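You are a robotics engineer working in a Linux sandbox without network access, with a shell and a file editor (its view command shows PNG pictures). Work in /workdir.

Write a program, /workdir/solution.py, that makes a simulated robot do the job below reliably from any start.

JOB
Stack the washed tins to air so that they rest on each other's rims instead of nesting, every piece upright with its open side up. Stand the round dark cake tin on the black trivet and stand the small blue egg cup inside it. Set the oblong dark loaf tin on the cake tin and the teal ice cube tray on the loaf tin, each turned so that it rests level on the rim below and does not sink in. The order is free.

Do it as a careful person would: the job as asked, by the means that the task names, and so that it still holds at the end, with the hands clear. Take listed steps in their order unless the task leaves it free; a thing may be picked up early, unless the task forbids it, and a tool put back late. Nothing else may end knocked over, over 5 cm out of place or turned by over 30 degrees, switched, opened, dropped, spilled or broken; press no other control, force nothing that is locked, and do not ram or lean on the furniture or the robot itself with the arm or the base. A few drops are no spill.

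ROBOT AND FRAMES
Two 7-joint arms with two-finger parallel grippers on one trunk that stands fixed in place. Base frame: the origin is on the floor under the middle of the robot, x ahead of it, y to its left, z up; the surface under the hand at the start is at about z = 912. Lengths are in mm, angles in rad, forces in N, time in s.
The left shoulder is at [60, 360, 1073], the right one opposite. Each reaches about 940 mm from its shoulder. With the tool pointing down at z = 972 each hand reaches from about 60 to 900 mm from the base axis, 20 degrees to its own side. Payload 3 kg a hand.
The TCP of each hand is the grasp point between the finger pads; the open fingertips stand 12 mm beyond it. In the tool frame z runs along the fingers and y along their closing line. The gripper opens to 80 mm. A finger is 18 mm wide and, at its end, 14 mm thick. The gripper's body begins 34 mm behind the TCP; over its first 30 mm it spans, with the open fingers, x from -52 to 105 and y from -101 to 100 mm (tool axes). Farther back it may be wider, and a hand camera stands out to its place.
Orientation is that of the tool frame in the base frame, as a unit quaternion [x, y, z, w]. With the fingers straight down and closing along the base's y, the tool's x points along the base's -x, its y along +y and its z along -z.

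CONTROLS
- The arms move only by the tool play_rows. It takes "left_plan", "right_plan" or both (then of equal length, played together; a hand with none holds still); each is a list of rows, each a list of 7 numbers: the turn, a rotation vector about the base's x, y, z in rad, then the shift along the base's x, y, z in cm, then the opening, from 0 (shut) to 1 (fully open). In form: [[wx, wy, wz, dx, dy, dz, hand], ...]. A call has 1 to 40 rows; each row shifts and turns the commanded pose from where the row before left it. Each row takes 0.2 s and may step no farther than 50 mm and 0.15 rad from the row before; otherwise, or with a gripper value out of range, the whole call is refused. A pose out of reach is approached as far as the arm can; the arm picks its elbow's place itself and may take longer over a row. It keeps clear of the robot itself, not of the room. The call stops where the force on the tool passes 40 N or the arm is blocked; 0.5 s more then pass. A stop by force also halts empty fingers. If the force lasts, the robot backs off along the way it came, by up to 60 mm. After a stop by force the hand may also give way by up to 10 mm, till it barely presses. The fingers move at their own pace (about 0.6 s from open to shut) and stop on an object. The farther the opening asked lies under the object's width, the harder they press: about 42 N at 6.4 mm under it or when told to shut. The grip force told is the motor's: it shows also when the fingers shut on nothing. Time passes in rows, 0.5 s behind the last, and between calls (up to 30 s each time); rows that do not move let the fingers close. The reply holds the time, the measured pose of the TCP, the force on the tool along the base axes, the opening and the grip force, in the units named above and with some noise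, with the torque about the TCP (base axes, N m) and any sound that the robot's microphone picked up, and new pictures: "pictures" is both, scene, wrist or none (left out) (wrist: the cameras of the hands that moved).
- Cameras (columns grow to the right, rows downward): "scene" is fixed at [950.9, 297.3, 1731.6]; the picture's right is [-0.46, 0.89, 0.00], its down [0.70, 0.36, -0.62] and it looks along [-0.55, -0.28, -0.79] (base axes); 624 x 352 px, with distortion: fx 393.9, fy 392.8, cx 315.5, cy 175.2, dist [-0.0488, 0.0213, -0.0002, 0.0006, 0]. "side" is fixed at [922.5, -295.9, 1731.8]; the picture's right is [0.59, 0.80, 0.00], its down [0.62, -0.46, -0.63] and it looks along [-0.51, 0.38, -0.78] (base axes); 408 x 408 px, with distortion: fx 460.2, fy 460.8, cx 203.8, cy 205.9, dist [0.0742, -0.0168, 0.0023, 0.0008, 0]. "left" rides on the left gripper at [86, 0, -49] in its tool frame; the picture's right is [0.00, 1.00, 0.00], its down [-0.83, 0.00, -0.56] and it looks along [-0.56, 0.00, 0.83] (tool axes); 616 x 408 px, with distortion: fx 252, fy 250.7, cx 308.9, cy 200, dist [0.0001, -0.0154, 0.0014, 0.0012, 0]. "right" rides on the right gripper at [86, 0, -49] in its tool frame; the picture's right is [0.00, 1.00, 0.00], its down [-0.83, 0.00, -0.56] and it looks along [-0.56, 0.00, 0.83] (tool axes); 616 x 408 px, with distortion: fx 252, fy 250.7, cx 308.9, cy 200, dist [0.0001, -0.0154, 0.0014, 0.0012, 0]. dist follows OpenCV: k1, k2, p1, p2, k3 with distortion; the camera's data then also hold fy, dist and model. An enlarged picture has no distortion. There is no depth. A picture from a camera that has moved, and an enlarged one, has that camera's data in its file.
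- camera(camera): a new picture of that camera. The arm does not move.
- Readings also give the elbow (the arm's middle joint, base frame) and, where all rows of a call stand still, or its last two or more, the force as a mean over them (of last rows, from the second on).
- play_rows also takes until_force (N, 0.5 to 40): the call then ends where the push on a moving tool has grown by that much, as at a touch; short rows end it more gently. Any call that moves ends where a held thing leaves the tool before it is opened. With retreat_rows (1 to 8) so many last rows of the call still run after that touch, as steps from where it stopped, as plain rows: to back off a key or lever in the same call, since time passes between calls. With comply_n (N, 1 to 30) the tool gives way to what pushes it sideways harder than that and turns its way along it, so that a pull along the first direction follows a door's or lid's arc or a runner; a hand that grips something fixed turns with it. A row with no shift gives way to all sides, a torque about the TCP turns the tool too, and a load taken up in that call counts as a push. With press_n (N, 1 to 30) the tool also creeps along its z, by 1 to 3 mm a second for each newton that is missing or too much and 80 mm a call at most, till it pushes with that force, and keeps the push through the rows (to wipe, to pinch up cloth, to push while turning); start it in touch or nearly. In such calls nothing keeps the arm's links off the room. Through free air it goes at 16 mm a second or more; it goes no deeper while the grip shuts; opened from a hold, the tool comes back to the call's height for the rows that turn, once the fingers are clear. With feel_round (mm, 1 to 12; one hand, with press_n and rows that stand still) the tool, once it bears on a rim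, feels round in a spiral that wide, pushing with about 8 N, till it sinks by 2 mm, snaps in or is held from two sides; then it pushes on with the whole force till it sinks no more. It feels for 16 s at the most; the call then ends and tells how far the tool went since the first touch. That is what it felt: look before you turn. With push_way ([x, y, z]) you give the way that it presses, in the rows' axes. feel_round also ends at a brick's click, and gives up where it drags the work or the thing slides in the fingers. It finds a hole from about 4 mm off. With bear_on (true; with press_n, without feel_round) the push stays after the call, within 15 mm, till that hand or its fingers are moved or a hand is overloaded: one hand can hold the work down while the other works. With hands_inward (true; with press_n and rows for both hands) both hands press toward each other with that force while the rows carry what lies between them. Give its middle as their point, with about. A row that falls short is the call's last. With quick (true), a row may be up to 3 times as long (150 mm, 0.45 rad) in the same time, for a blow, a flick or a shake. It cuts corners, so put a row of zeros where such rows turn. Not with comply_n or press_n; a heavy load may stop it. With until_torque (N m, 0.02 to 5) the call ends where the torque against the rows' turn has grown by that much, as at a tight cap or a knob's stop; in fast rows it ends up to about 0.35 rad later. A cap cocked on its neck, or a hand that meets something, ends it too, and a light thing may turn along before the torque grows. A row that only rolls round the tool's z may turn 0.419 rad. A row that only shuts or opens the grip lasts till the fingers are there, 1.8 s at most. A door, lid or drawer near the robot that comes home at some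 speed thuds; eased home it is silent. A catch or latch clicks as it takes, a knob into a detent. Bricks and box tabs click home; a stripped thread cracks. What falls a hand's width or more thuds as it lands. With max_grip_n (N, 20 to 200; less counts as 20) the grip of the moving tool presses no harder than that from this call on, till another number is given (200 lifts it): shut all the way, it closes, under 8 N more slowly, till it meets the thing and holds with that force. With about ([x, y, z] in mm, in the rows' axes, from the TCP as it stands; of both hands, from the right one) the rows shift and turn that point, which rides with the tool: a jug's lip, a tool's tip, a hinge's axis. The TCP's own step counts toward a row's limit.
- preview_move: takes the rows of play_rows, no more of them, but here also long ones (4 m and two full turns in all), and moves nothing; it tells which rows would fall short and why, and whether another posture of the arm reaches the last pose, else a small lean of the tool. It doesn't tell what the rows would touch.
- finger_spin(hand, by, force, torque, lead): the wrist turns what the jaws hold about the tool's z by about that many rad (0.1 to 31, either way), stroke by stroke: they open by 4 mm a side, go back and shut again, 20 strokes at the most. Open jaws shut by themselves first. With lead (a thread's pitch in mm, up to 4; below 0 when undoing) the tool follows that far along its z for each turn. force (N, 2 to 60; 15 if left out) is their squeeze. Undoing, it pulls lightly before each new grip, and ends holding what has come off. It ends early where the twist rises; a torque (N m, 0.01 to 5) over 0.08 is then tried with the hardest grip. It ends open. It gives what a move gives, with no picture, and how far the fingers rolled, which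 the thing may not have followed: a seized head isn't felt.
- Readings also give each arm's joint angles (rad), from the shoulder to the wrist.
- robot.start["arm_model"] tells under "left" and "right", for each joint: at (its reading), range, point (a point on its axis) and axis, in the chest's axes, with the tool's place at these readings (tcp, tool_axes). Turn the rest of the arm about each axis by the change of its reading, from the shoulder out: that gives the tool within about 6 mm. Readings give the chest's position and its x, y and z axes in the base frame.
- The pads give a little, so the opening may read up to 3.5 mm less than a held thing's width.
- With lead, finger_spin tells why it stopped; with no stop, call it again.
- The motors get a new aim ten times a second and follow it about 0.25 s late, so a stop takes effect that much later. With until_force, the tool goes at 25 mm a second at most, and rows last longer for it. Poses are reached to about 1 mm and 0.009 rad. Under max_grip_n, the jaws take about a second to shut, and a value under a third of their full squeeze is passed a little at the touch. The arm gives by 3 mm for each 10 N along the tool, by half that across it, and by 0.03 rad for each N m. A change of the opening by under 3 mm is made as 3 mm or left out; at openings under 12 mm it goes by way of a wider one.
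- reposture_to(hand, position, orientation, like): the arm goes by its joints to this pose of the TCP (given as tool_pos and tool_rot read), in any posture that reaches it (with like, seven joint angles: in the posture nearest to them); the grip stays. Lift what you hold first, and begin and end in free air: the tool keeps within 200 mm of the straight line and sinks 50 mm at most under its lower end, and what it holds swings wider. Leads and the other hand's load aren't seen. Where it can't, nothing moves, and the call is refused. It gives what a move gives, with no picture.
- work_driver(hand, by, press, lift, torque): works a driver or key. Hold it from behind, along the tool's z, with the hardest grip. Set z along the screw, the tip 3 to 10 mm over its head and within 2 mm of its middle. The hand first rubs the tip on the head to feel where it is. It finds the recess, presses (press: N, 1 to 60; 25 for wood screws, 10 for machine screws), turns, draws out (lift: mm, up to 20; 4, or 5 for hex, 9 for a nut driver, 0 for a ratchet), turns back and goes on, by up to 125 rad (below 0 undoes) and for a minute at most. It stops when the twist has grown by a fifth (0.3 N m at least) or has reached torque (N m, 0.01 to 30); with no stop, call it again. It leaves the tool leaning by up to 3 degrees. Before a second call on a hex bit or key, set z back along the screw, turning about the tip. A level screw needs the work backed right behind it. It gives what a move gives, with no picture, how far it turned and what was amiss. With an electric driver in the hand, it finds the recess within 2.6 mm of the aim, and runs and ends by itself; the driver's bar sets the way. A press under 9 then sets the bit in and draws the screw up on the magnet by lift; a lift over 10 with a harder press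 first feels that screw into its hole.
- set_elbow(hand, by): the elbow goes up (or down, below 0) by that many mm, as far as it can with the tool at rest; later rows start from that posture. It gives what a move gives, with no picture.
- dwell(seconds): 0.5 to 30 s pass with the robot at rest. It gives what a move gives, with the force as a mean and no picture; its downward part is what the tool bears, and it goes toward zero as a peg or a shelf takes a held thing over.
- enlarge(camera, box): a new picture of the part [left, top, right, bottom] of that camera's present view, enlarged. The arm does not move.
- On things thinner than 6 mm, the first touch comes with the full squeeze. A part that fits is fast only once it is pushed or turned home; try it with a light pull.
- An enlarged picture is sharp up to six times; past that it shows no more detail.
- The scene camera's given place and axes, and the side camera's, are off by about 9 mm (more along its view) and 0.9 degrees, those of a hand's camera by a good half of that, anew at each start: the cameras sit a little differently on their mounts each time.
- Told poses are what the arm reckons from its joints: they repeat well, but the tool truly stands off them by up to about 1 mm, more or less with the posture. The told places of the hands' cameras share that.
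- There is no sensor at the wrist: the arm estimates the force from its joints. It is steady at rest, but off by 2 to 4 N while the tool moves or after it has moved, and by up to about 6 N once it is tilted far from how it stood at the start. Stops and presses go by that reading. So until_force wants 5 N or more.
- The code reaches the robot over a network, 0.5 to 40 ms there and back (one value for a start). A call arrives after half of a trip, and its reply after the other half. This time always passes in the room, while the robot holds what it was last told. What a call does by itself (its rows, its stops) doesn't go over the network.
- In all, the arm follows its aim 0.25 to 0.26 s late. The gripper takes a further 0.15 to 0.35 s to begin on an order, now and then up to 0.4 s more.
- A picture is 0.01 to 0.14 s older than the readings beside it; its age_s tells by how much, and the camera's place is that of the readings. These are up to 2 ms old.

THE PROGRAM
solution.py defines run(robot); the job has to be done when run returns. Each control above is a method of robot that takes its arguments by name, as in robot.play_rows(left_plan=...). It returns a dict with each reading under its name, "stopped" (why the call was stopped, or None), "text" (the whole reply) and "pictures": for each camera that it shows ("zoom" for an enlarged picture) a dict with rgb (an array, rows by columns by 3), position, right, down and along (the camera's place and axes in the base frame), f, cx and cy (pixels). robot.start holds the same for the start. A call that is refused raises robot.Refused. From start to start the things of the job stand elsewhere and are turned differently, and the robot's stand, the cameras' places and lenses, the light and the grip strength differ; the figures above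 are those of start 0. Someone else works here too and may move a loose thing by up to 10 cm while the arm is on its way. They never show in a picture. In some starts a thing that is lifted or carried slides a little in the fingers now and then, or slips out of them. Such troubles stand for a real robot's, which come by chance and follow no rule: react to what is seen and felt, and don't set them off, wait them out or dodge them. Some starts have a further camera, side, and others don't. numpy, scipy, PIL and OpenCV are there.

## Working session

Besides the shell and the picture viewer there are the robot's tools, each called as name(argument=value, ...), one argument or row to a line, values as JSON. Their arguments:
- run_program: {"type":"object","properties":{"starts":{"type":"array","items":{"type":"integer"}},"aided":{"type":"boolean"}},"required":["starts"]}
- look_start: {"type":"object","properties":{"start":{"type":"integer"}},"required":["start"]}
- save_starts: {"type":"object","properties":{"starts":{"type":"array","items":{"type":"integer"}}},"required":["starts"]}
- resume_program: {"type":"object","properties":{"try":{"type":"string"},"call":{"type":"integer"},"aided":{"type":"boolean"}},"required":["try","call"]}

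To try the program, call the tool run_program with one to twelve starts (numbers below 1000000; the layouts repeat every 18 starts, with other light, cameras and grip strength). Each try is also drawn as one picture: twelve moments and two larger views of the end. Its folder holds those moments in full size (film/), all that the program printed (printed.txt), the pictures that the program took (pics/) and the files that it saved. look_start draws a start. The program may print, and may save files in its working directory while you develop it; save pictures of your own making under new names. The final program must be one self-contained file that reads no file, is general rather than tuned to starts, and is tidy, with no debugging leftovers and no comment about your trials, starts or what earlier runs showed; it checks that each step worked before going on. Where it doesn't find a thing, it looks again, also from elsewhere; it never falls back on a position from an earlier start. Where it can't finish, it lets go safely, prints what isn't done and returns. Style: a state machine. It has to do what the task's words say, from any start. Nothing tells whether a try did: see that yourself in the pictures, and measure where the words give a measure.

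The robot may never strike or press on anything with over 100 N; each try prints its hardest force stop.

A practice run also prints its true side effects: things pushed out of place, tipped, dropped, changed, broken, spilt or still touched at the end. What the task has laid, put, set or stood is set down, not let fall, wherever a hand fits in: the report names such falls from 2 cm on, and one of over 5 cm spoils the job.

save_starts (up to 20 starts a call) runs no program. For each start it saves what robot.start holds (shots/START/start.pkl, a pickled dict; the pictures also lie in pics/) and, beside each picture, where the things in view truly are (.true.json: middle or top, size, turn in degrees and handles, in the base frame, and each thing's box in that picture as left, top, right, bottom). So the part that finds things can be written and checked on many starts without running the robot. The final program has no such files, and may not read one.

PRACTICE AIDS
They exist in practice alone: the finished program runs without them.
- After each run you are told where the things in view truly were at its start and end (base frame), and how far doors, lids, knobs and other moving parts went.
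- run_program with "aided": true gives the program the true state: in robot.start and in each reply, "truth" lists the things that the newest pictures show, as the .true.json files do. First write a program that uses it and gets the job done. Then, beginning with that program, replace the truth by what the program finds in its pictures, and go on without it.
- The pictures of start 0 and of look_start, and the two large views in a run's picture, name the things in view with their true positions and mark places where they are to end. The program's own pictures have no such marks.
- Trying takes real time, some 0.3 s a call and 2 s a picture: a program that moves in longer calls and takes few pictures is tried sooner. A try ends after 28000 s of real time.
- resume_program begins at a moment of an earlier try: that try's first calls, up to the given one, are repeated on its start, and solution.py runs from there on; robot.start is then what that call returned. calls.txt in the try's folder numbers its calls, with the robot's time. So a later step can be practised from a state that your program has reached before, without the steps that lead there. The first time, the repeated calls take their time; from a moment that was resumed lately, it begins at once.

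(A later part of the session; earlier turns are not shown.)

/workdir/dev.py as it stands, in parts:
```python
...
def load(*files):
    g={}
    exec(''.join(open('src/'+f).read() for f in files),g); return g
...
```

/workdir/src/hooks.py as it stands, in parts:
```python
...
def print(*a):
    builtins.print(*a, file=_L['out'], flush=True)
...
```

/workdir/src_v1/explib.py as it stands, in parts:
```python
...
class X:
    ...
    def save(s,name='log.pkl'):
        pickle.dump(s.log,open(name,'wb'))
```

```bash
cd /workdir && python3 - <<'E'
from PIL import Image, ImageDraw
import json
names=['062_left','063_right','068_left','069_right','075_left','076_right','083_left','084_right','153_left','154_right','149_left','150_right']
W,H=616,408
m=Image.new('RGB',(W*3,H*4))
for i,n in enumerate(names):
    im=Image.open(f'runs/018_start100/pics/{n}.png').convert('RGB')
    ImageDraw.Draw(im).text((5,5),n,fill=(255,255,0))
    m.paste(im,((i%3)*W,(i//3)*H))
m.save('v/m100.png')
print(json.load(open('runs/018_start100/pics/069_right.json')))
E
```

```text
{'position': [769.0, 88.7, 1070.5], 'right': [0.2517, -0.9678, -0.0039], 'down': [-0.8824, -0.2312, 0.4098], 'along': [-0.3974, -0.0997, -0.9122], 'f': 252.0, 'cx': 308.9, 'cy': 200.0, 'fy': 250.7, 'dist': [0.0001, -0.0154, 0.0014, 0.0012, 0], 'model': 'radial', 'age_s': 0.025}
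```

View /workdir/v/m100.png

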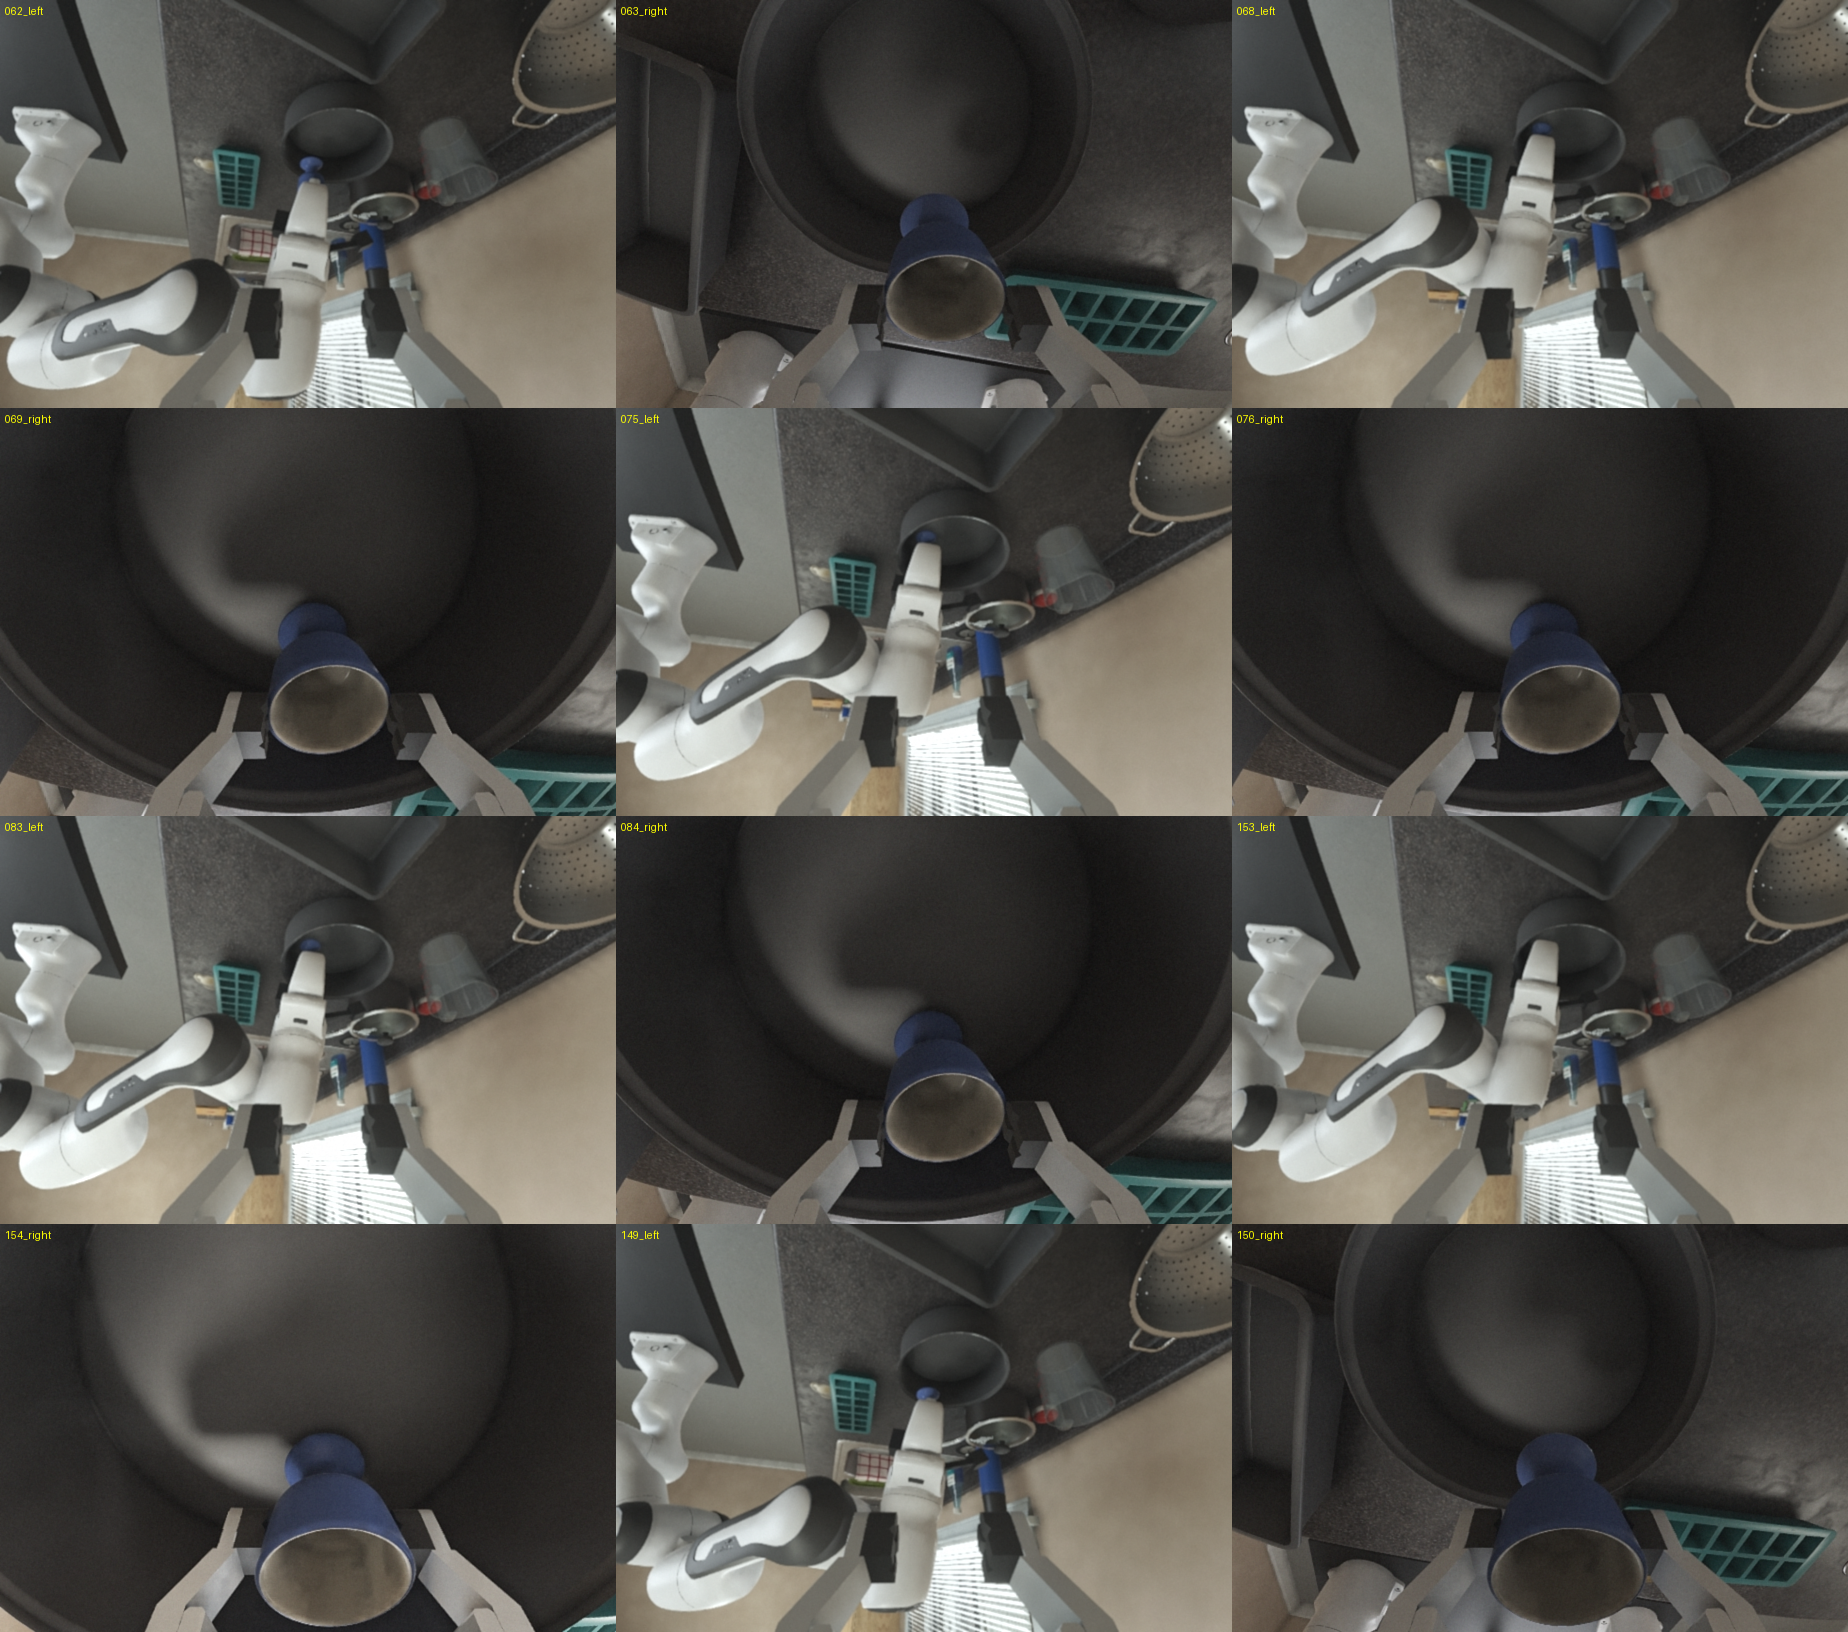

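```bash
cd /workdir && python3 - <<'E'
from PIL import Image, ImageDraw
import json
names=['049_right','053_right','057_right','063_right','095_right','107_right']
W,H=616,408
m=Image.new('RGB',(W*3,H*2))
for i,n in enumerate(names):
    im=Image.open(f'runs/018_start100/pics/{n}.png').convert('RGB')
    ImageDraw.Draw(im).text((5,5),n,fill=(255,255,0))
    m.paste(im,((i%3)*W,(i//3)*H))
m.save('v/m100b.png')
for n in ['053_right','057_right','063_right','069_right','072_right','076_right','080_right','084_right','087_right','092_right','095_right','141_right','145_right','150_right','154_right']:
    d=json.load(open(f'runs/018_start100/pics/{n}.json')); print(n,d['position'],d['along'])
E
grep -n "IN_HAND\|^LOOSE\|^def roam\|^def sure\|^def settle\|^def judge" src/*.py
```

```text
053_right [613.0, -442.1, 1022.7] [-0.2911, 0.2982, -0.909]
057_right [612.7, -442.4, 1061.4] [-0.2906, 0.2987, -0.909]
063_right [773.3, 91.1, 1157.0] [-0.4128, -0.1039, -0.9049]
069_right [769.0, 88.7, 1070.5] [-0.3974, -0.0997, -0.9122]
072_right [768.9, 88.5, 1094.6] [-0.3987, -0.0998, -0.9116]
076_right [772.8, 89.4, 1068.8] [-0.4159, -0.1069, -0.9031]
080_right [773.5, 89.7, 1093.0] [-0.4237, -0.1094, -0.8991]
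084_right [773.2, 88.4, 1069.1] [-0.4123, -0.1058, -0.9049]
087_right [773.3, 88.4, 1093.8] [-0.413, -0.1067, -0.9045]
092_right [773.2, 89.8, 1069.0] [-0.4108, -0.1149, -0.9045]
095_right [772.7, 89.8, 1093.4] [-0.4119, -0.1149, -0.9039]
141_right [537.3, -452.6, 1023.7] [0.1109, 0.4074, -0.9065]
145_right [537.3, -452.7, 1061.7] [0.1108, 0.4076, -0.9064]
150_right [773.8, 90.1, 1146.4] [-0.4109, -0.1103, -0.905]
154_right [775.4, 91.0, 1045.5] [-0.4102, -0.1062, -0.9058]
src/b_vision.py:182:LOOSE = np.array([10.0, 10.0, 8.0, 0.08, 0.08, 0.08])
src/b_vision.py:184:IN_HAND = {CAKE: np.array([7.0, 1.5, 10.0, 0.07, 0.06, 0.08]), LOAF: np.array([5.0, 1.5, 10.0, 0.09, 0.06, 0.03]),
src/b_vision.py:205:def judge(name, pose, views, others):
src/b_vision.py:217:def settle(name, pose, views, others, spread=RESTING, axes=None, guess=None):
src/b_vision.py:239:def roam(name, pose, views, others, spread, axes=None, count=1500):
src/b_vision.py:383:def sure(sighting, support=0.52):
src/b_vision.py:468:def settle_fallen_cup(pose, views, others):
src/e_job.py:148:        found = roam(self.name, tool @ self.taken, views, self.room.without(self.name), IN_HAND[self.name], tool)
src/hooks.py:51:def roam(name, *a, **k):
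```

View /workdir/v/m100b.png

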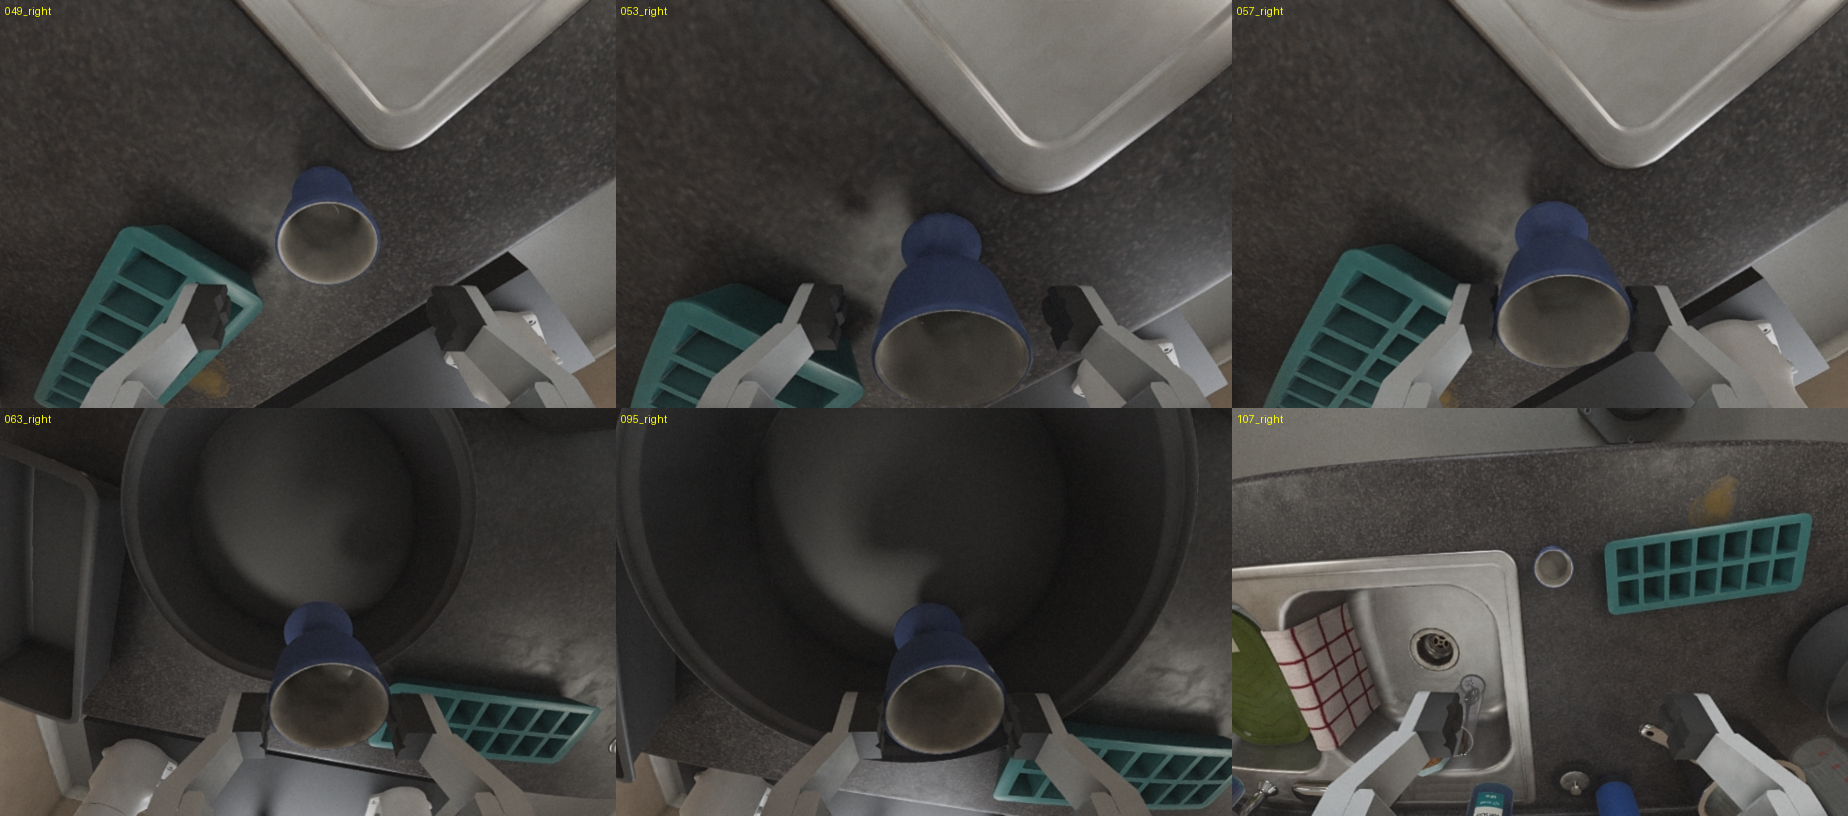

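```bash
cd /workdir && cat src/b_vision.py
```

```text
# ---------------------------------------------------------------- how the things look

Edges = namedtuple("Edges", "points normals signs facing")


def edge(curve, sign, facing=(-1.0, 1.0)):
    """A curve as pictures show it. sign is +1 where they brighten outward; facing bounds the cosine
    between its outward normal and the way to the camera."""
    points, normals = curve
    return Edges(points, normals, np.full(len(points), float(sign)), np.tile(facing, (len(points), 1)))


def joined(*edges):
    return Edges(*map(np.concatenate, zip(*edges)))


def trivet_bars():
    for middle in np.arange(-3, 4) * 20.0:
        half = math.sqrt(80 ** 2 - (abs(middle) + 4) ** 2) - 6
        for side in (-1, 1):
            y = middle + side * 4.0
            yield edge(segment((-half, y, 17), (half, y, 17), (0, side, 0), 16), -1)


EDGES = {
    TRIVET: joined(edge(circle(89.5, 16.3, 10), -0.7), edge(circle(80.6, 17.2, 10), 1), *trivet_bars()),
    CAKE: joined(edge(circle(105.0, 73.5, 6), -0.5), edge(circle(96.8, 72.0, 6), 0.8, (-1, 0.05)),
                 edge(circle(100.4, 74.8, 6), 0.8, (0.05, 1))),
    CUP: joined(edge(circle(23.8, 61.8, 4), -1), edge(circle(21.0, 1.5, 4), 1, (0.2, 1))),
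    LOAF: joined(edge(oblong(125.2, 65.2, 12, 68.5, 7), -0.7), edge(oblong(116.6, 56.7, 6, 69.3, 7), 0.9)),
    TRAY: joined(edge(oblong(135.3, 52.8, 10, 31.4, 10), -1),
                 *[edge(oblong(14.0, 18.8, 3, 31.6, 13, (row * TRAY_PITCH, side * 22.5)), 1)
                   for row in range(-3, 4) for side in (-1, 1)]),
}
EDGE_CONTRAST = 0.022
EDGE_WEIGHT = 0.5


def ramp(value, low, high):
    return np.clip((value - low) / (high - low), 0, 1)


def disc(radius):
    return cv2.getStructuringElement(cv2.MORPH_ELLIPSE, (2 * radius + 1, 2 * radius + 1))


class View:
    """One picture of a hand's camera. `mounts` holds the cameras' corrections and is shared by all views."""

    def __init__(self, hand, picture, mounts, tools, openings):
        self.hand, self.mounts, self.tools, self.openings = hand, mounts, tools, openings
        self.told = frame(picture["position"], np.c_[picture["right"], picture["down"], picture["along"]])
        self.focal = np.array([picture["f"], picture.get("fy", picture["f"])])
        self.middle = np.array([picture["cx"], picture["cy"]])
        self.dist = np.array(picture.get("dist", np.zeros(5)), float)
        rgb = np.asarray(picture["rgb"], np.float32)
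        self.light = cv2.GaussianBlur(np.log(rgb.mean(2) + 12), (0, 0), 0.7)
        red, green, blue = cv2.split(np.log(cv2.GaussianBlur(rgb, (0, 0), 1.0) + 12))
        plain = (np.abs(green - red) < 0.16) & (np.abs(blue - green) < 0.16)
        greener, bluer = (part - (np.median(part[plain]) if plain.any() else 0) for part in (green - red, blue - green))
        self.teal = np.float32(ramp(greener, 0.15, 0.3) * ramp(greener - 2 * bluer, 0.0, 0.15))
        self.blue = np.float32(ramp(bluer, 0.1, 0.22) * ramp(greener, -0.05, 0.02))
        self.shade = {name: self.light - 1.5 * (blue - red) if name == CUP else self.light for name in THINGS}
        self.free = self.unhidden()

    @property
    def pose(self):
        return self.told @ self.mounts.get(self.hand, np.eye(4))

    def project(self, points, pose=None):
        """Pixels of base-frame points; far outside the picture for points that the lens cannot take in."""
        x, y, z = np.moveaxis(apply(inverse(self.pose if pose is None else pose), points), -1, 0)
        ahead = z > 0.45 * np.hypot(x, y) + 5
        z = np.where(ahead, z, np.inf)
        x, y = x / z, y / z
        k1, k2, p1, p2, k3 = self.dist
        r2 = x * x + y * y
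        radial = 1 + r2 * (k1 + r2 * (k2 + r2 * k3))
        u = x * radial + 2 * p1 * x * y + p2 * (r2 + 2 * x * x)
        v = y * radial + 2 * p2 * x * y + p1 * (r2 + 2 * y * y)
        return np.where(ahead[..., None], np.stack([u, v], -1) * self.focal + self.middle, -1e3)

    def unhidden(self):
        """1 where the picture is not covered by the robot's hands."""
        free = np.ones(self.light.shape, np.float32)
        for hand in HANDS:
            solids = [grid((-10, 10), side * (self.openings[hand] / 2 + np.array(across)), along) for side in (-1, 1)
                      for across, along in (((0, 14), (12, -9)), ((8, 20), (-8, -18)), ((12, 30), (-17, -36)))]
            if hand != self.hand:
                solids += [grid((-28, 28), (-101, 101), (-36, -95)), grid((65, 108), (-22, 22), (-30, -75)),
                           np.vstack([circle(48, z, 25)[0] for z in (-90, -280)])]
            mask = np.ones_like(free)
            for solid in solids:
                pixels = self.project(apply(self.tools[hand], solid))
                pixels = pixels[pixels[:, 0] > -999]
                if len(pixels) > 2:
                    cv2.fillConvexPoly(mask, cv2.convexHull(np.int32(pixels)), 0.0)
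            free *= cv2.erode(mask, disc((9 if hand == self.hand else 3) * (1 if self.mounts else 2)))
        free[:3], free[-3:], free[:, :3], free[:, -3:] = 0, 0, 0, 0
        return free

    @staticmethod
    def sample(image, pixels, border=cv2.BORDER_CONSTANT):
        flat = np.asarray(pixels, np.float32).reshape(-1, 2)
        padded = np.vstack([flat, np.zeros((1024 - len(flat) % 1024, 2), np.float32)]).reshape(-1, 1024, 2)
        values = cv2.remap(image, padded, None, cv2.INTER_LINEAR, borderMode=border)
        return values.ravel()[:len(flat)].reshape(np.shape(pixels)[:-1])

    def ways_from(self, points):
        way = self.pose[:3, 3] - points
        return way / np.linalg.norm(way, axis=-1, keepdims=True)

    def sees(self, points, others):
        """Which points are in the picture, and not hidden by a hand or by the other things (name: pose)."""
        seen = self.sample(self.free, self.project(points)) > 0.99
        way = self.ways_from(points)
        for name, pose in others.items():
            offset = apply(pose, UP * HEIGHT[name] / 2) - points
            nearest = (offset * way).sum(1)
            spare = SPAN[name] ** 2 - (offset ** 2).sum(1) + nearest ** 2
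            close = np.nonzero(seen & (spare > 0))[0]
            if len(close):
                steps = np.maximum(nearest[close, None] + np.sqrt(spare[close, None]) * np.linspace(-1, 1, 56), 5.0)
                trail = points[close, None] + way[close, None] * steps[..., None]
                seen[close] = distance_to(name, pose, trail.reshape(-1, 3)).reshape(steps.shape).min(1) > 1.5
        return seen

    def seen_edges(self, name, pose, others):
        edges = EDGES[name]
        points = apply(pose, edges.points)
        way = self.ways_from(points)
        facing = (way * (edges.normals @ pose[:3, :3].T)).sum(1)
        seen = (facing >= edges.facing[:, 0]) & (facing < edges.facing[:, 1]) & (way @ pose[:3, 2] > 0.2)
        if seen.any():
            seen[seen] = self.sees(points[seen], others)
        return seen

    def match(self, name, pose, seen, width):
        """Looks across each seen edge point for the picture's edge, which may lie about `width` mm off."""
        points, normals, signs, _ = (part[seen] for part in EDGES[name])
        placed, outward = apply(pose, points), normals @ pose[:3, :3].T
        pixels = self.project(placed)
        along = self.project(placed + np.cross(pose[:3, 2], outward)) - pixels
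        along /= np.linalg.norm(along, axis=1, keepdims=True) + 1e-9
        across = along[:, ::-1] * (1, -1)
        across *= np.sign(((self.project(placed + outward) - pixels) * across).sum(1, keepdims=True) + 1e-9)
        scale = self.focal[0] / np.linalg.norm(placed - self.pose[:3, 3], axis=1)
        pace = np.clip(0.7 * scale, 1.0, 2.2)
        leeway = np.maximum(width * scale, 1.0)
        steps = np.arange(-1, 1.001, 1 / math.ceil(5 * (leeway / pace).max() + 4))
        offsets = steps * (len(steps) - 1) / 4 * pace[:, None]
        patch = (pixels[:, None, None] + across[:, None, None] * offsets[..., None, None]
                 + (along * pace[:, None])[:, None, None] * np.linspace(-3, 3, 5)[:, None])
        profile = self.sample(self.shade[name], patch, cv2.BORDER_REPLICATE).mean(2)
        slope = profile[:, 2:] - profile[:, :-2]
        left, size, right = np.abs(slope[:, :-2]), np.abs(slope[:, 1:-1]), np.abs(slope[:, 2:])
        peak = (size > left) & (size >= right)
        place = offsets[:, 2:-2] + peak * pace[:, None] * 0.25 * (right - left) / np.maximum(
            2 * size - left - right, 1e-6)
        trust = peak * size ** 2 / (size ** 2 + EDGE_CONTRAST ** 2) * np.exp(-0.5 * (place / leeway[:, None]) ** 2)
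        trust *= np.where(slope[:, 1:-1] * signs[:, None] < 0, 1 - np.abs(signs[:, None]), 1.0)
        best = np.arange(len(points)), (trust * size ** 0.5).argmax(1)
        return Match(self, name, points, pixels + across * place[best][:, None], across, trust[best], scale)


Match = namedtuple("Match", "view name points pixels across trust scale")
Sighting = namedtuple("Sighting", "pose support share")
UNSEEN = Sighting(None, 0.0, 0.0)


def misfit(match, pose, camera=None):
    """How far the edge points of a thing at `pose` lie from where they were seen, in units of their error."""
    pixels = match.view.project(apply(pose, match.points), camera)
    return ((pixels - match.pixels) * match.across).sum(1) / np.hypot(1.5, 1.8 * match.scale)


# ---------------------------------------------------------------- fitting poses to pictures

RESTING = np.array([30.0, 30.0, 0.7, 0.002, 0.002, 0.2])
LOOSE = np.array([10.0, 10.0, 8.0, 0.08, 0.08, 0.08])
LEANING = np.array([12.0, 12.0, 10.0, 0.16, 0.16, 0.08])
IN_HAND = {CAKE: np.array([7.0, 1.5, 10.0, 0.07, 0.06, 0.08]), LOAF: np.array([5.0, 1.5, 10.0, 0.09, 0.06, 0.03]),
           TRAY: np.array([4.0, 1.5, 6.0, 0.02, 0.05, 0.02]), CUP: np.array([4.0, 1.5, 6.0, 0.01, 0.04, 0.01])}
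MOUNT_ERROR = np.array([3.5, 3.5, 7.0, 0.007, 0.007, 0.007])
PRIOR = 0.006
CELL = 2.5


def nudge(change):
    return frame(change[:3], turn(*change[3:]))


def top_of(name, pose):
    return upright(apply(pose, UP * HEIGHT[name]), yaw_of(pose))


def gradients(function, point):
    """The value of a function of six unknowns and its derivatives."""
    value = function(point)
    return value, np.stack([(function(point + step) - value) / 0.01 for step in np.eye(6) * 0.01], 1)


def judge(name, pose, views, others):
    """How well the pictures bear a pose out (support, 0 to 1), and how many outlines' worth they show of it."""
    matches = [view.match(name, pose, seen, 1.6) for view in views
               if (seen := view.seen_edges(name, pose, others)).any()]
    if not matches:
        return Sighting(pose, 0.0, 0.0)
    trust = np.concatenate([match.trust for match in matches])
    sharpness = np.concatenate([np.minimum(match.scale, 0.8) ** 2 for match in matches])
    share = len(trust) / (np.diff(EDGES[name].facing) / 2).sum()
    return Sighting(pose, float(np.average(trust, weights=sharpness)) * share / (share + 0.05), share)


def settle(name, pose, views, others, spread=RESTING, axes=None, guess=None):
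    """Draws a pose onto the edges near it. `spread` is how far it may shift and turn along and about `axes`;
    `guess` is a first guess of that change, in units of the spread."""
    axes = top_of(name, pose) if axes is None else axes
    local = inverse(axes) @ pose

    def placed(unknowns):
        return axes @ nudge(unknowns * spread) @ local

    state = np.zeros(6) if guess is None else guess
    seen = [(view, mask) for view in views if (mask := view.seen_edges(name, placed(state), others)).any()]
    for width in (3.5, 2.5, 1.8, 1.3, 1.3) if guess is None else (2.0, 1.5, 1.3):
        normal, pull = np.eye(6), -state
        for view, mask in seen:
            match = view.match(name, placed(state), mask, width)
            value, slopes = gradients(lambda u: misfit(match, placed(u)), state)
            weighted = slopes.T * match.trust * EDGE_WEIGHT
            normal, pull = normal + weighted @ slopes, pull - weighted @ value
        state = state + np.linalg.solve(normal, pull)
    return judge(name, placed(state), views, others)


def roam(name, pose, views, others, spread, axes=None, count=1500):
    """Searches at random round a pose for the one whose outline the pictures show best, and settles it."""
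    axes = top_of(name, pose) if axes is None else axes
    local = inverse(axes) @ pose
    edges, chance = EDGES[name], np.random.default_rng(0)
    probes = []
    for view in views:
        seen = np.nonzero(view.seen_edges(name, pose, others))[0]
        seen = chance.permutation(seen)[:90]
        if len(seen):
            probes.append((view, apply(local, edges.points[seen]), edges.normals[seen] @ local[:3, :3].T,
                           edges.signs[seen]))
    if not probes:
        return Sighting(pose, 0.0, 0.0)

    def scores(states, reach):
        changes = states * spread
        rotations = axes[:3, :3] @ Rotation.from_rotvec(changes[:, 3:]).as_matrix()
        origins = apply(axes, changes[:, :3])[:, None]
        total = 0.0
        for view, points, normals, signs in probes:
            inner, outer = (view.project((points + side * reach * normals) @ rotations.transpose(0, 2, 1) + origins)
                            for side in (-1, 1))
            rise = view.sample(view.shade[name], outer) - view.sample(view.shade[name], inner)
            shown = view.sample(view.free, outer) * view.sample(view.free, inner)
            total = total + (np.tanh(rise / 0.12) * shown) @ signs
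        return total / sum(np.abs(probe[3]).sum() for probe in probes) - PRIOR * (states ** 2).sum(1)

    states = np.vstack([np.zeros(6), chance.normal(size=(count, 6)) * chance.uniform(0.3, 1.2, (count, 1))])
    fine = np.minimum(np.array([4, 4, 4, 0.04, 0.04, 0.04]) / spread, 0.6)
    for reach, size in ((3.6, 1.5), (3.6, 1.0), (3.2, 0.8), (2.6, 0.5), (2.0, 0.35), (1.6, 0.2)):
        best = states[np.argsort(-scores(states, reach))[:count // 40]]
        states = np.vstack([best, np.repeat(best, 14, 0) + chance.normal(size=(len(best) * 14, 6)) * fine * size])
    guesses = [np.zeros(6)]
    for state in states[np.argsort(-scores(states, 1.6))]:
        if len(guesses) < 5 and all(np.linalg.norm((state - guess) / fine) > 1.2 for guess in guesses):
            guesses.append(state)

    def merit(sighting):
        change = inverse(axes) @ sighting.pose @ inverse(local)
        return sighting.support - PRIOR * ((np.r_[change[:3, 3], turn_vector(change[:3, :3])] / spread) ** 2).sum()

    return max((settle(name, pose, views, others, spread, axes, guess) for guess in guesses), key=merit)


def stencils(name, shape):
    """(yaw, spectra) of the outline's gradient at each turn that looks different."""
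    edges = EDGES[name]
    weights = edges.signs * np.diff(edges.facing)[:, 0] * (edges.points[:, 2] > HEIGHT[name] - 5)
    weights = weights / np.abs(weights).sum()
    for yaw in np.radians([0.0] if name in (CAKE, CUP) else np.arange(0, 180, 3.0)):
        cells = -np.rint(edges.points @ turn(z=yaw).T / CELL).astype(int)
        layers = np.zeros((2, *shape), np.float32)
        for layer, part in zip(layers, (edges.normals @ turn(z=yaw).T).T):
            np.add.at(layer, (cells[:, 0], cells[:, 1]), weights * part)
        yield yaw, fft.rfft2(layers)


def scan(name, views, foot, area, slack=0, count=3):
    """The likeliest upright poses with the foot at this height within area (x from, x to, y from, y to).
    Each view may be off by `slack` cells."""
    margin = math.ceil(SPAN[name] / CELL)
    shape = [fft.next_fast_len(int((high - low) / CELL) + 2 * margin + 1) for low, high in (area[:2], area[2:])]
    xs, ys = (low + CELL * (np.arange(size) - margin) for low, size in zip(area[::2], shape))
    plane = np.stack(np.meshgrid(xs, ys, [foot + HEIGHT[name] - 1], indexing="ij"), -1)[:, :, 0]
    fields, cover = [], np.full(shape, 0.6, np.float32)
    for view in views:
        pixels = view.project(plane)
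        weight = np.float32(view.sample(view.free, pixels) * ramp(view.ways_from(plane)[..., 2], 0.3, 0.55))
        if weight.sum() < 50:
            continue
        blur = np.clip(0.3 * CELL * view.focal[0] / (view.pose[2, 3] - plane[0, 0, 2]), 0.4, 3.0)
        light = view.sample(cv2.GaussianBlur(view.shade[name], (0, 0), blur), pixels, cv2.BORDER_REPLICATE)
        slope = np.array(np.gradient(light))
        cover += cv2.blur(weight, (int(1.4 * margin),) * 2)
        if name in (TRAY, CUP):
            tint = view.sample(view.teal if name == TRAY else view.blue, pixels)
            weight = weight * cv2.dilate(tint, disc(2 if name == TRAY else 16))
        limit = 0.15 if name == CUP else 0.04
        fields.append(fft.rfft2(slope * weight / np.sqrt((slope ** 2).sum(0) + limit ** 2)))
    if not fields:
        return []
    if not slack:
        fields = [sum(fields)]
    best, yaws = np.zeros(shape, np.float32), np.zeros(shape)
    for yaw, stencil in stencils(name, shape):
        score = sum(cv2.dilate(fft.irfft2((field * stencil).sum(0), shape), disc(slack)) for field in fields) / cover
        score = cv2.blur(score, (2 * slack + 1,) * 2)
        yaws[score > best] = yaw
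        best = np.maximum(best, score)
    best[(xs < area[0]) | (xs > area[1])] = 0
    best[:, (ys < area[2]) | (ys > area[3])] = 0
    poses = []
    for _ in range(count):
        i, j = np.unravel_index(best.argmax(), shape)
        if best[i, j] > 0:
            poses.append(upright((xs[i], ys[j], foot), yaws[i, j]))
        best[max(i - 4, 0):i + 5, max(j - 4, 0):j + 5] = 0
    return poses


def calibrate(views, poses, mounts):
    """Fits the cameras' mounts and the poses of the resting things together. Changes `poses` and `mounts`."""
    def without(name):
        return {other: pose for other, pose in poses.items() if other != name}

    alone = {}
    for view in views:
        for name, pose in poses.items():
            if view.seen_edges(name, pose, without(name)).mean() > 0.25:
                sighting = roam(name, pose, [view], without(name), np.array([6, 6, 5, 0.004, 0.004, 0.02]), count=400)
                if sighting.support > 0.45:
                    alone[view, name] = sighting.pose, view.seen_edges(name, sighting.pose, without(name))
    slots = {key: slice(6 * k, 6 * k + 6) for k, key in enumerate((*HANDS, *poses))}
    state, first = np.zeros(6 * len(slots)), dict(poses)

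    def placed(name, unknowns):
        axes = top_of(name, first[name])
        return axes @ nudge(unknowns * RESTING) @ inverse(axes) @ first[name]

    matches = [view.match(name, pose, seen, 1.5) for (view, name), (pose, seen) in alone.items()]
    for tolerance, width in ((8, 0), (2, 0), (1, 0), (0.6, 0), (1, 2.5), (1, 1.8), (1, 1.3), (1, 1.3)):
        if width:
            matches = [view.match(name, poses[name], seen, width) for (view, name), (_, seen) in alone.items()]
        normal, pull = np.eye(len(state)), -state
        for match in matches:
            hand, thing = slots[match.view.hand], slots[match.name]
            slopes = np.zeros((len(match.points), len(state)))
            value, slopes[:, thing] = gradients(lambda u: misfit(match, placed(match.name, u)), state[thing])
            _, slopes[:, hand] = gradients(
                lambda u: misfit(match, poses[match.name], match.view.told @ nudge(u * MOUNT_ERROR)), state[hand])
            weighted = slopes.T * match.trust / (1 + (value / tolerance) ** 2)
            normal, pull = normal + weighted @ slopes, pull - weighted @ value
        state = state + np.linalg.solve(normal, pull)
        mounts.update({hand: nudge(state[slots[hand]] * MOUNT_ERROR) for hand in HANDS})
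        poses.update({name: placed(name, state[slots[name]]) for name in first})
    for view in views:
        view.free = view.unhidden()


def evidence(sighting):
    return sighting.share * (sighting.support - 0.35)


def sure(sighting, support=0.52):
    return sighting.support > support and sighting.share > 0.15


def locate(name, views, others, foot, area):
    """The best sighting of a thing standing upright with its foot at this height."""
    sightings = [settle(name, pose, views, others) for pose in scan(name, views, foot, area, 1, 4)]
    return max(sightings, key=evidence, default=UNSEEN)


def locate_leaning(name, views, others, foot, area):
    """The best sighting of a thing that has come to rest aslant, with its foot near this height."""
    poses = scan(name, views, foot, area, 3, 2)
    return max((roam(name, pose, views, others, LEANING) for pose in poses), key=evidence, default=UNSEEN)


CUP_RINGS = np.array([circle(1.0, 0, 0.3)[0] * radius + z * UP for z, radius in CUP_PROFILE])


def bluest(views, area, height):
    """The place at this height where the views agree best on a blue patch of the egg cup's size."""
    xs, ys = np.arange(*area[:2], 4.0), np.arange(*area[2:], 4.0)
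    places = grid(xs, ys, height).reshape(len(ys), len(xs), 3)
    blue = sum(view.sample(view.blue * view.free, view.project(places)) for view in views)
    shown = sum(view.sample(view.free, view.project(places)) for view in views)
    agreed = (blue / (shown + 0.3)) ** 2
    score = ndimage.gaussian_filter(agreed, 3) - 1.5 * ndimage.gaussian_filter(agreed, 10)
    return places.reshape(-1, 3)[score.argmax()]


class Silhouettes:
    """The blue that the views show on the level plane round a place, to fit a fallen egg cup to.
    A state is the cup's (x, y, heading, z, tilt), its middle counted from that place."""
    CELL = 1.5

    def __init__(self, views, others, place):
        offsets = np.arange(-48, 49) * self.CELL
        plane = place + grid(offsets, offsets, 0.0)
        self.place, self.corner, self.layers = place, plane[0], []
        for view in views:
            seen = view.sees(plane, others) & (view.ways_from(plane)[:, 2] > 0.35)
            blue = view.sample(view.blue, view.project(plane))
            self.layers.append((view.pose[:3, 3], *np.float32([blue, seen]).reshape(2, len(offsets), -1)))

    def compare(self, state):
        """The support is the square of the overlap between the cup's silhouette and the blue."""
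        x, y, heading, z, tilt = state
        pose = lying(self.place + (x, y, z), heading, tilt)
        rings, both, either, share = apply(pose, CUP_RINGS), 0.0, 1.0, 0.0
        for eye, blue, seen in self.layers:
            cast = eye + (rings - eye) * (self.place[2] - eye[2]) / (rings[..., 2:] - eye[2])
            corners = np.int32(np.clip((cast - self.corner)[..., :2] / self.CELL, -500, 500) * 16)
            shape = np.zeros_like(seen)
            for pair in zip(corners, corners[1:]):
                cv2.fillConvexPoly(shape, cv2.convexHull(np.vstack(pair)), 1.0, shift=4)
            if (eye - rings[-1, 0]) @ pose[:3, 2] > 0:
                cv2.fillConvexPoly(shape, corners[-1], 0.0, shift=4)
            both += (np.minimum(shape, blue) * seen).sum()
            either += (np.maximum(shape, blue) * seen).sum()
            share += (shape * seen).sum() / (shape.sum() + 1)
        return Sighting(pose, float(both / either) ** 2, float(share))

    def fit(self, guesses, free):
        """The best sighting near the guessed states, of which the first `free` numbers may change."""
        def loss(head, tail):
            return -self.compare((*head, *tail)).support

        steps = np.vstack([np.zeros(free), np.diag([7, 7, 0.25, 6, 0.2][:free])])
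        found = []
        for guess in sorted(guesses, key=lambda state: loss(state, ()))[:4]:
            head = optimize.minimize(loss, guess[:free], (guess[free:],), "Nelder-Mead",
                                     options={"initial_simplex": guess[:free] + steps, "maxfev": 40 * free}).x
            found.append(self.compare((*head, *guess[free:])))
        return max(found, key=lambda sighting: sighting.support)


def locate_fallen_cup(views, others, foot, area):
    """The egg cup lying flat on a floor at this height, unless another attitude fits plainly better."""
    silhouettes = Silhouettes(views, others, bluest(views, area, foot + CUP_MIDDLE_LYING))
    headings = np.arange(0, 6.2, 0.39)
    flat = silhouettes.fit([(0, 0, heading, 0, CUP_LYING) for heading in headings], 3)
    free = silhouettes.fit([(0, 0, heading, 8, tilt) for heading in headings for tilt in (0.1, 1.0, 1.9)], 5)
    return free if free.support > flat.support + 0.11 else flat


def settle_fallen_cup(pose, views, others):
    silhouettes = Silhouettes(views, others, apply(pose, UP * HEIGHT[CUP] / 2))
    return silhouettes.fit([(0, 0, math.atan2(pose[1, 2], pose[0, 2]), 0, tilt_of(pose))], 3)


RELIEF_CELL = 4.0
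RELIEF_GRID = np.stack(np.meshgrid(np.arange(250, 1050, RELIEF_CELL), np.arange(-660, 660, RELIEF_CELL), [0.0],
                                   indexing="ij"), -1)[:, :, 0]


def relief(views, poses):
    """Heights of whatever else stands about, from the edges on which the views agree; zero where nothing does."""
    best = np.zeros(RELIEF_GRID.shape[:2], np.float32)
    heights = np.zeros_like(best)
    soft = [cv2.GaussianBlur(view.light, (0, 0), 1.0) for view in views]
    for z in np.arange(TABLE, TABLE + 220, 7):
        total, squares, count = 0.0, 0.0, 0.0
        for view, light in zip(views, soft):
            pixels = view.project(RELIEF_GRID + UP * z)
            shown = np.float32(view.sample(view.free, pixels) > 0.99)
            slope = np.array(np.gradient(view.sample(light, pixels, cv2.BORDER_REPLICATE)))
            slope *= shown / np.sqrt((slope ** 2).sum(0) + 0.06 ** 2)
            total, squares, count = total + slope, squares + (slope ** 2).sum(0), count + shown
        pairs = cv2.blur(np.maximum(count * (count - 1), 20), (5, 5))
        agreement = cv2.blur((total ** 2).sum(0) - squares, (5, 5)) / pairs
        heights[agreement > best] = z
        best = np.maximum(best, agreement)
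    solid = (best > 0.2) & (heights > TABLE + 25)
    for name, pose in poses.items():
        level = RELIEF_GRID.reshape(-1, 3) + UP * (pose[2, 3] + 2)
        solid &= distance_to(name, pose, level).reshape(solid.shape) > 35
    heights = ndimage.minimum_filter(heights * solid, 3)
    radius = RELIEF_CELL * np.hypot(*np.mgrid[-8:9, -8:9])
    return ndimage.grey_dilation(heights, structure=-2.5 * np.maximum(radius - 10, 0))
```

```bash
cd /workdir && cat src/hooks.py && cat src/d_arms.py && cat digest.py && cat ed.py
```

```text
import builtins, pickle, time
_L = dict(out=None, log=[], tag='', truth={}, job=None)
def print(*a):
    builtins.print(*a, file=_L['out'], flush=True)
def _err(n, p):
    t = _L['truth'].get(n)
    if t is None or p is None: return 'no truth'
    c = apply(p, [0, 0, HEIGHT[n] / 2]) - np.array(t['centre'])
    a = 0 if n in (CAKE, CUP) else math.degrees(wrap(yaw_of(p) - math.radians(t['yaw']), math.pi))
    return 'err %s yaw %.1f tilt %.1f/%s' % (np.round(c, 1).tolist(), a, math.degrees(tilt_of(p)), t['tilt'])
_look = Arms.look
def look(self, *hands):
    views = []
    for h in hands:
        v = _look(self, h)[0]; views.append(v); J = _L['job']
        tr = {t['name']: t for t in self.readings.get('truth', [])}
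        for n, t in tr.items():
            o = _L['truth'].get(n)
            if o and 'centre' in t and 'centre' in o and (n != J.name or J.hold is None) and np.linalg.norm(np.array(t['centre']) - o['centre']) > 4:
                print('     !! MOVED', n, o['centre'], '->', t['centre'], 'yaw', o.get('yaw'), t.get('yaw'), 'tilt', t.get('tilt'), '(in work: %s)' % J.name)
        _L['truth'].update(tr)
        pic = dict(self.readings['pictures'][h]); pic['rgb'] = cv2.imencode('.png', np.asarray(pic['rgb']))[1]
        _L['log'].append(dict(tag=_L['tag'], name=J.name, cam=h, pic=pic, truth=dict(_L['truth']), tools=v.tools, widths=v.openings, clock=self.readings['clock'],
                              poses=dict(J.room.poses), hold=J.hold, hand=J.plan and J.plan.hand, mounts=dict(self.mounts), step=_L['step']))
    return views
Arms.look = look
_follow = Arms.follow
def follow(self, paths, **o):
    ok = _follow(self, paths, **o); st = self.readings['stopped']
    snd = [l for l in self.readings['text'].split('\n') if 'sound' in l.lower() or 'heard' in l.lower()]
    if not ok or st or snd:
        print('     move', {h: np.round(self.tool(h)[:3, 3] - p[-1][:3, 3], 1).tolist() for h, p in paths.items()}, 'ok' if ok else 'SHORT', (st or '')[:100], snd or '', *[l[l.find('(row'):][:70] for l in self.readings['text'].split('\n') if 'out of reach' in l])
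    return ok
Arms.follow = follow
def _spy(fn, label):
    def spied(*a, **k):
        s = fn(*a, **k); name = a[0] if isinstance(a[0], str) else CUP
        print('     %s %s sup %.2f share %.2f %s' % (label, name, s.support, s.share, _err(name, s.pose))); return s
    return spied
def _spym(key):
    fn = getattr(Job, key)
    def spied(self, name, *a, **k):
        s = fn(self, name, *a, **k)
        if _L['tag'] == 'approach' and name != self.name and apart(s.pose, self.room.poses[name]) < 15: return s
        print('     %s %s sup %.2f share %.2f %s' % (key, name, s.support, s.share, _err(name, s.pose))); return s
    setattr(Job, key, spied)
_spym('sight'); _spym('find')
_roam = roam
def roam(name, *a, **k):
    return _roam(name, *a, **k) if _L['tag'] in ('survey', 'search') else _spy(_roam, 'roam')(name, *a, **k)
def _wrap(key):
    fn = getattr(Job, key)
    def state(self):
        _L['tag'] = key; _L['job'] = self; _L['step'] += 1; t = time.process_time()
        print(key.upper(), self.name, '#%d' % _L['step'], 't', self.arms.readings['clock'])
        nxt = fn(self)
        if key == 'survey':
            for n, p in self.room.poses.items(): print('    ', n, np.round(p[:3, 3]), _err(n, p))
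            _L['relief'] = self.room.relief
        elif key == 'choose' and nxt is State.APPROACH:
            P = self.plan; a, b = self.origin @ P.grasp.tool, self.goal @ P.grasp.tool
            if self.spot is not None: print('     spot tilt %.0f; tool tilts %.0f %.0f' % (math.degrees(tilt_of(self.spot)), 180 - math.degrees(tilt_of(a)), 180 - math.degrees(tilt_of(b))), P.grasp.pinch)
            print('    ', self.name, P.hand, 'cost %.1f' % P.cost, 'g', np.round(P.grasp.tool[:3, 3]), 'gc %.1f' % P.grasp.cost, 'at', np.round(a[:3, 3]), 'to', np.round(b[:3, 3]), 'twist %.2f %.2f' % (twist(P.hand, a), twist(P.hand, b)), 'stretch %d %d' % (stretch(P.hand, a), stretch(P.hand, b)))
        elif self.hold is not None:
            d = self.hold @ self.plan.grasp.tool
            print('     w %.1f' % self.arms.width(self.hand), 'slide', np.round(d[:3, 3], 1).tolist(), np.round(np.degrees(turn_vector(d[:3, :3])), 1).tolist(), 'F', self.arms.readings[self.hand + '_wrist_force'])
        if time.process_time() - t > 5: print('     cpu %.0f' % (time.process_time() - t))
        return nxt
    setattr(Job, key, state)
for _s in State:
    if _s is not State.END: _wrap(_s.name.lower())
def run(robot):
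    _L.update(out=open('out.txt', 'w'), log=[], truth={}, step=0)
    try:
        Job(robot).run()
    finally:
        pickle.dump(dict(log=_L['log'], relief=_L.get('relief')), open('log.pkl', 'wb'))


# ---------------------------------------------------------------- the arms

class Arms:
    """Moves the hands along lists of tool poses, takes their pictures and keeps the newest readings."""

    def __init__(self, robot):
        self.robot = robot
        self.readings = dict(robot.start)
        self.opening = {hand: 80.0 for hand in HANDS}
        self.mounts = {}

    def note(self, reply):
        self.readings.update(reply)
        return reply

    def tool(self, hand):
        rotation = Rotation.from_quat(self.readings[hand + "_tool_rot"]).as_matrix()
        return frame(self.readings[hand + "_tool_pos"], rotation)

    def width(self, hand):
        return float(self.readings[hand + "_gripper_width"])

    def rows(self, hand, path, count):
        rows, before = [], self.tool(hand)
        for pose in path + path[-1:] * (count - len(path)):
            swing = turn_vector(pose[:3, :3] @ before[:3, :3].T)
            shift = (pose[:3, 3] - before[:3, 3]) / 10
            rows.append([*map(float, swing), *map(float, shift), self.opening[hand] / 80.0])
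            before = pose
        return rows

    def follow(self, paths, **options):
        """Plays a path for one hand or both. Returns whether they arrived."""
        count = max(map(len, paths.values()))
        plans = {hand + "_plan": self.rows(hand, path, count) for hand, path in paths.items()}
        for first in range(0, count, 40):
            part = {key: rows[first:first + 40] for key, rows in plans.items()}
            if self.note(self.robot.play_rows(pictures="none", **part, **options))["stopped"]:
                break
        return all(same_pose(self.tool(hand), path[-1], 4.0, 0.05) for hand, path in paths.items())

    def route(self, hand, *poses, step=40.0):
        path = [self.tool(hand)]
        for pose in poses:
            path += glide(hand, path[-1], pose, step=step)
        return path[1:]

    def lead(self, hand, path, **options):
        """Plays a path for the hand that has the right of way: the other one withdraws if it is in the way."""
        if self.follow({hand: path}, **options):
            return True
        if "other arm" not in self.readings["text"]:
            return False
        self.withdraw(OTHER[hand])
        reached = int(np.argmin([np.linalg.norm(apply(pose, PALM) - apply(self.tool(hand), PALM)) for pose in path]))
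        return self.follow({hand: self.route(hand, path[reached]) + path[reached + 1:]}, **options)

    def go(self, hand, *poses, step=40.0, **options):
        return self.lead(hand, self.route(hand, *poses, step=step), **options)

    def withdraw(self, hand):
        self.follow({hand: self.route(hand, frame((440, 500 * SIDE[hand], 1270), pointing_down()))})

    def grip(self, hand, opening):
        self.opening[hand] = opening
        self.follow({hand: [self.tool(hand)] * 2})

    def look(self, *hands):
        views = []
        for hand in hands:
            picture = self.note(self.robot.camera(camera=hand))["pictures"][hand]
            tools, widths = ({side: read(side) for side in HANDS} for read in (self.tool, self.width))
            views.append(View(hand, picture, self.mounts, tools, widths))
        return views
import sys,glob,re
for f in sorted(glob.glob('runs/%s*/out.txt'%sys.argv[1]),key=lambda f:int(re.findall(r'start(\d+)',f)[0])):
    print('==',f[5:-8]); head=''; shown=False
    for l in open(f):
        l=l.rstrip()
        if re.match(r'[A-Z_]+ ',l) and '#' in l:
            head=re.sub(r' t [\d.]+','',l); shown=False
            if l.startswith(('PUT_BACK','GIVE_UP')) or (l.startswith('SURVEY') and '#1 ' not in l): print('  ',head); shown=True
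            continue
        odd='MOVED' in l or 'NOT' in l or (not l.startswith(' ') and 'in place' not in l) or 'Traceback' in l
        if 'move {' in l and not (head.startswith('SET_DOWN') and 'as much as was asked' in l): odd=True
        if 'move {' in l and head.startswith('SET_DOWN') and 'as much as was asked' in l:
            z=float(re.findall(r'(-?[\d.]+)\]',l)[0]); odd=not 2<z<15; l=l[:50]
        m=re.search(r'sup ([\d.]+) share ([\d.]+) err \[(.*)\] yaw (\S+) tilt ([\d.]+)/(\d+)',l)
        if m:
            e=max(abs(float(x)) for x in m[3].split(',')); s=float(m[1]); sh=float(m[2])
            if head.startswith('SEARCH'): odd=(s>0.45)!=(e<6) or (e<6 and s<0.6)
            elif e>float(sys.argv[2]) or s<float(sys.argv[3]) or sh<0.16 or abs(float(m[5])-float(m[6]))>3.5: odd=True
        m=re.search(r'slide \[(.*?)\] \[(.*?)\]',l)
        if m and head.startswith(('ALIGN','LIFT')) and (abs(float(m[1].split(',')[2]))>9): odd=True; l=l.split(' F ')[0]
        if odd: print('  ',head if not shown else ' '*len(head),'|',re.sub(r'; the commanded.*|: the force on the tool changed.*',' (force)',l.strip())[:150]); shown=True
class Ed:
    def __init__(s,f): s.f='/workdir/src/'+f; s.t=open(s.f).read()
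    def __enter__(s): return s.rep
    def rep(s,x,y):
        assert s.t.count(x)==1,(s.t.count(x),x)
        s.t=s.t.replace(x,y)
    def __exit__(s,e,*a):
        if not e: open(s.f,'w').write(s.t)
```

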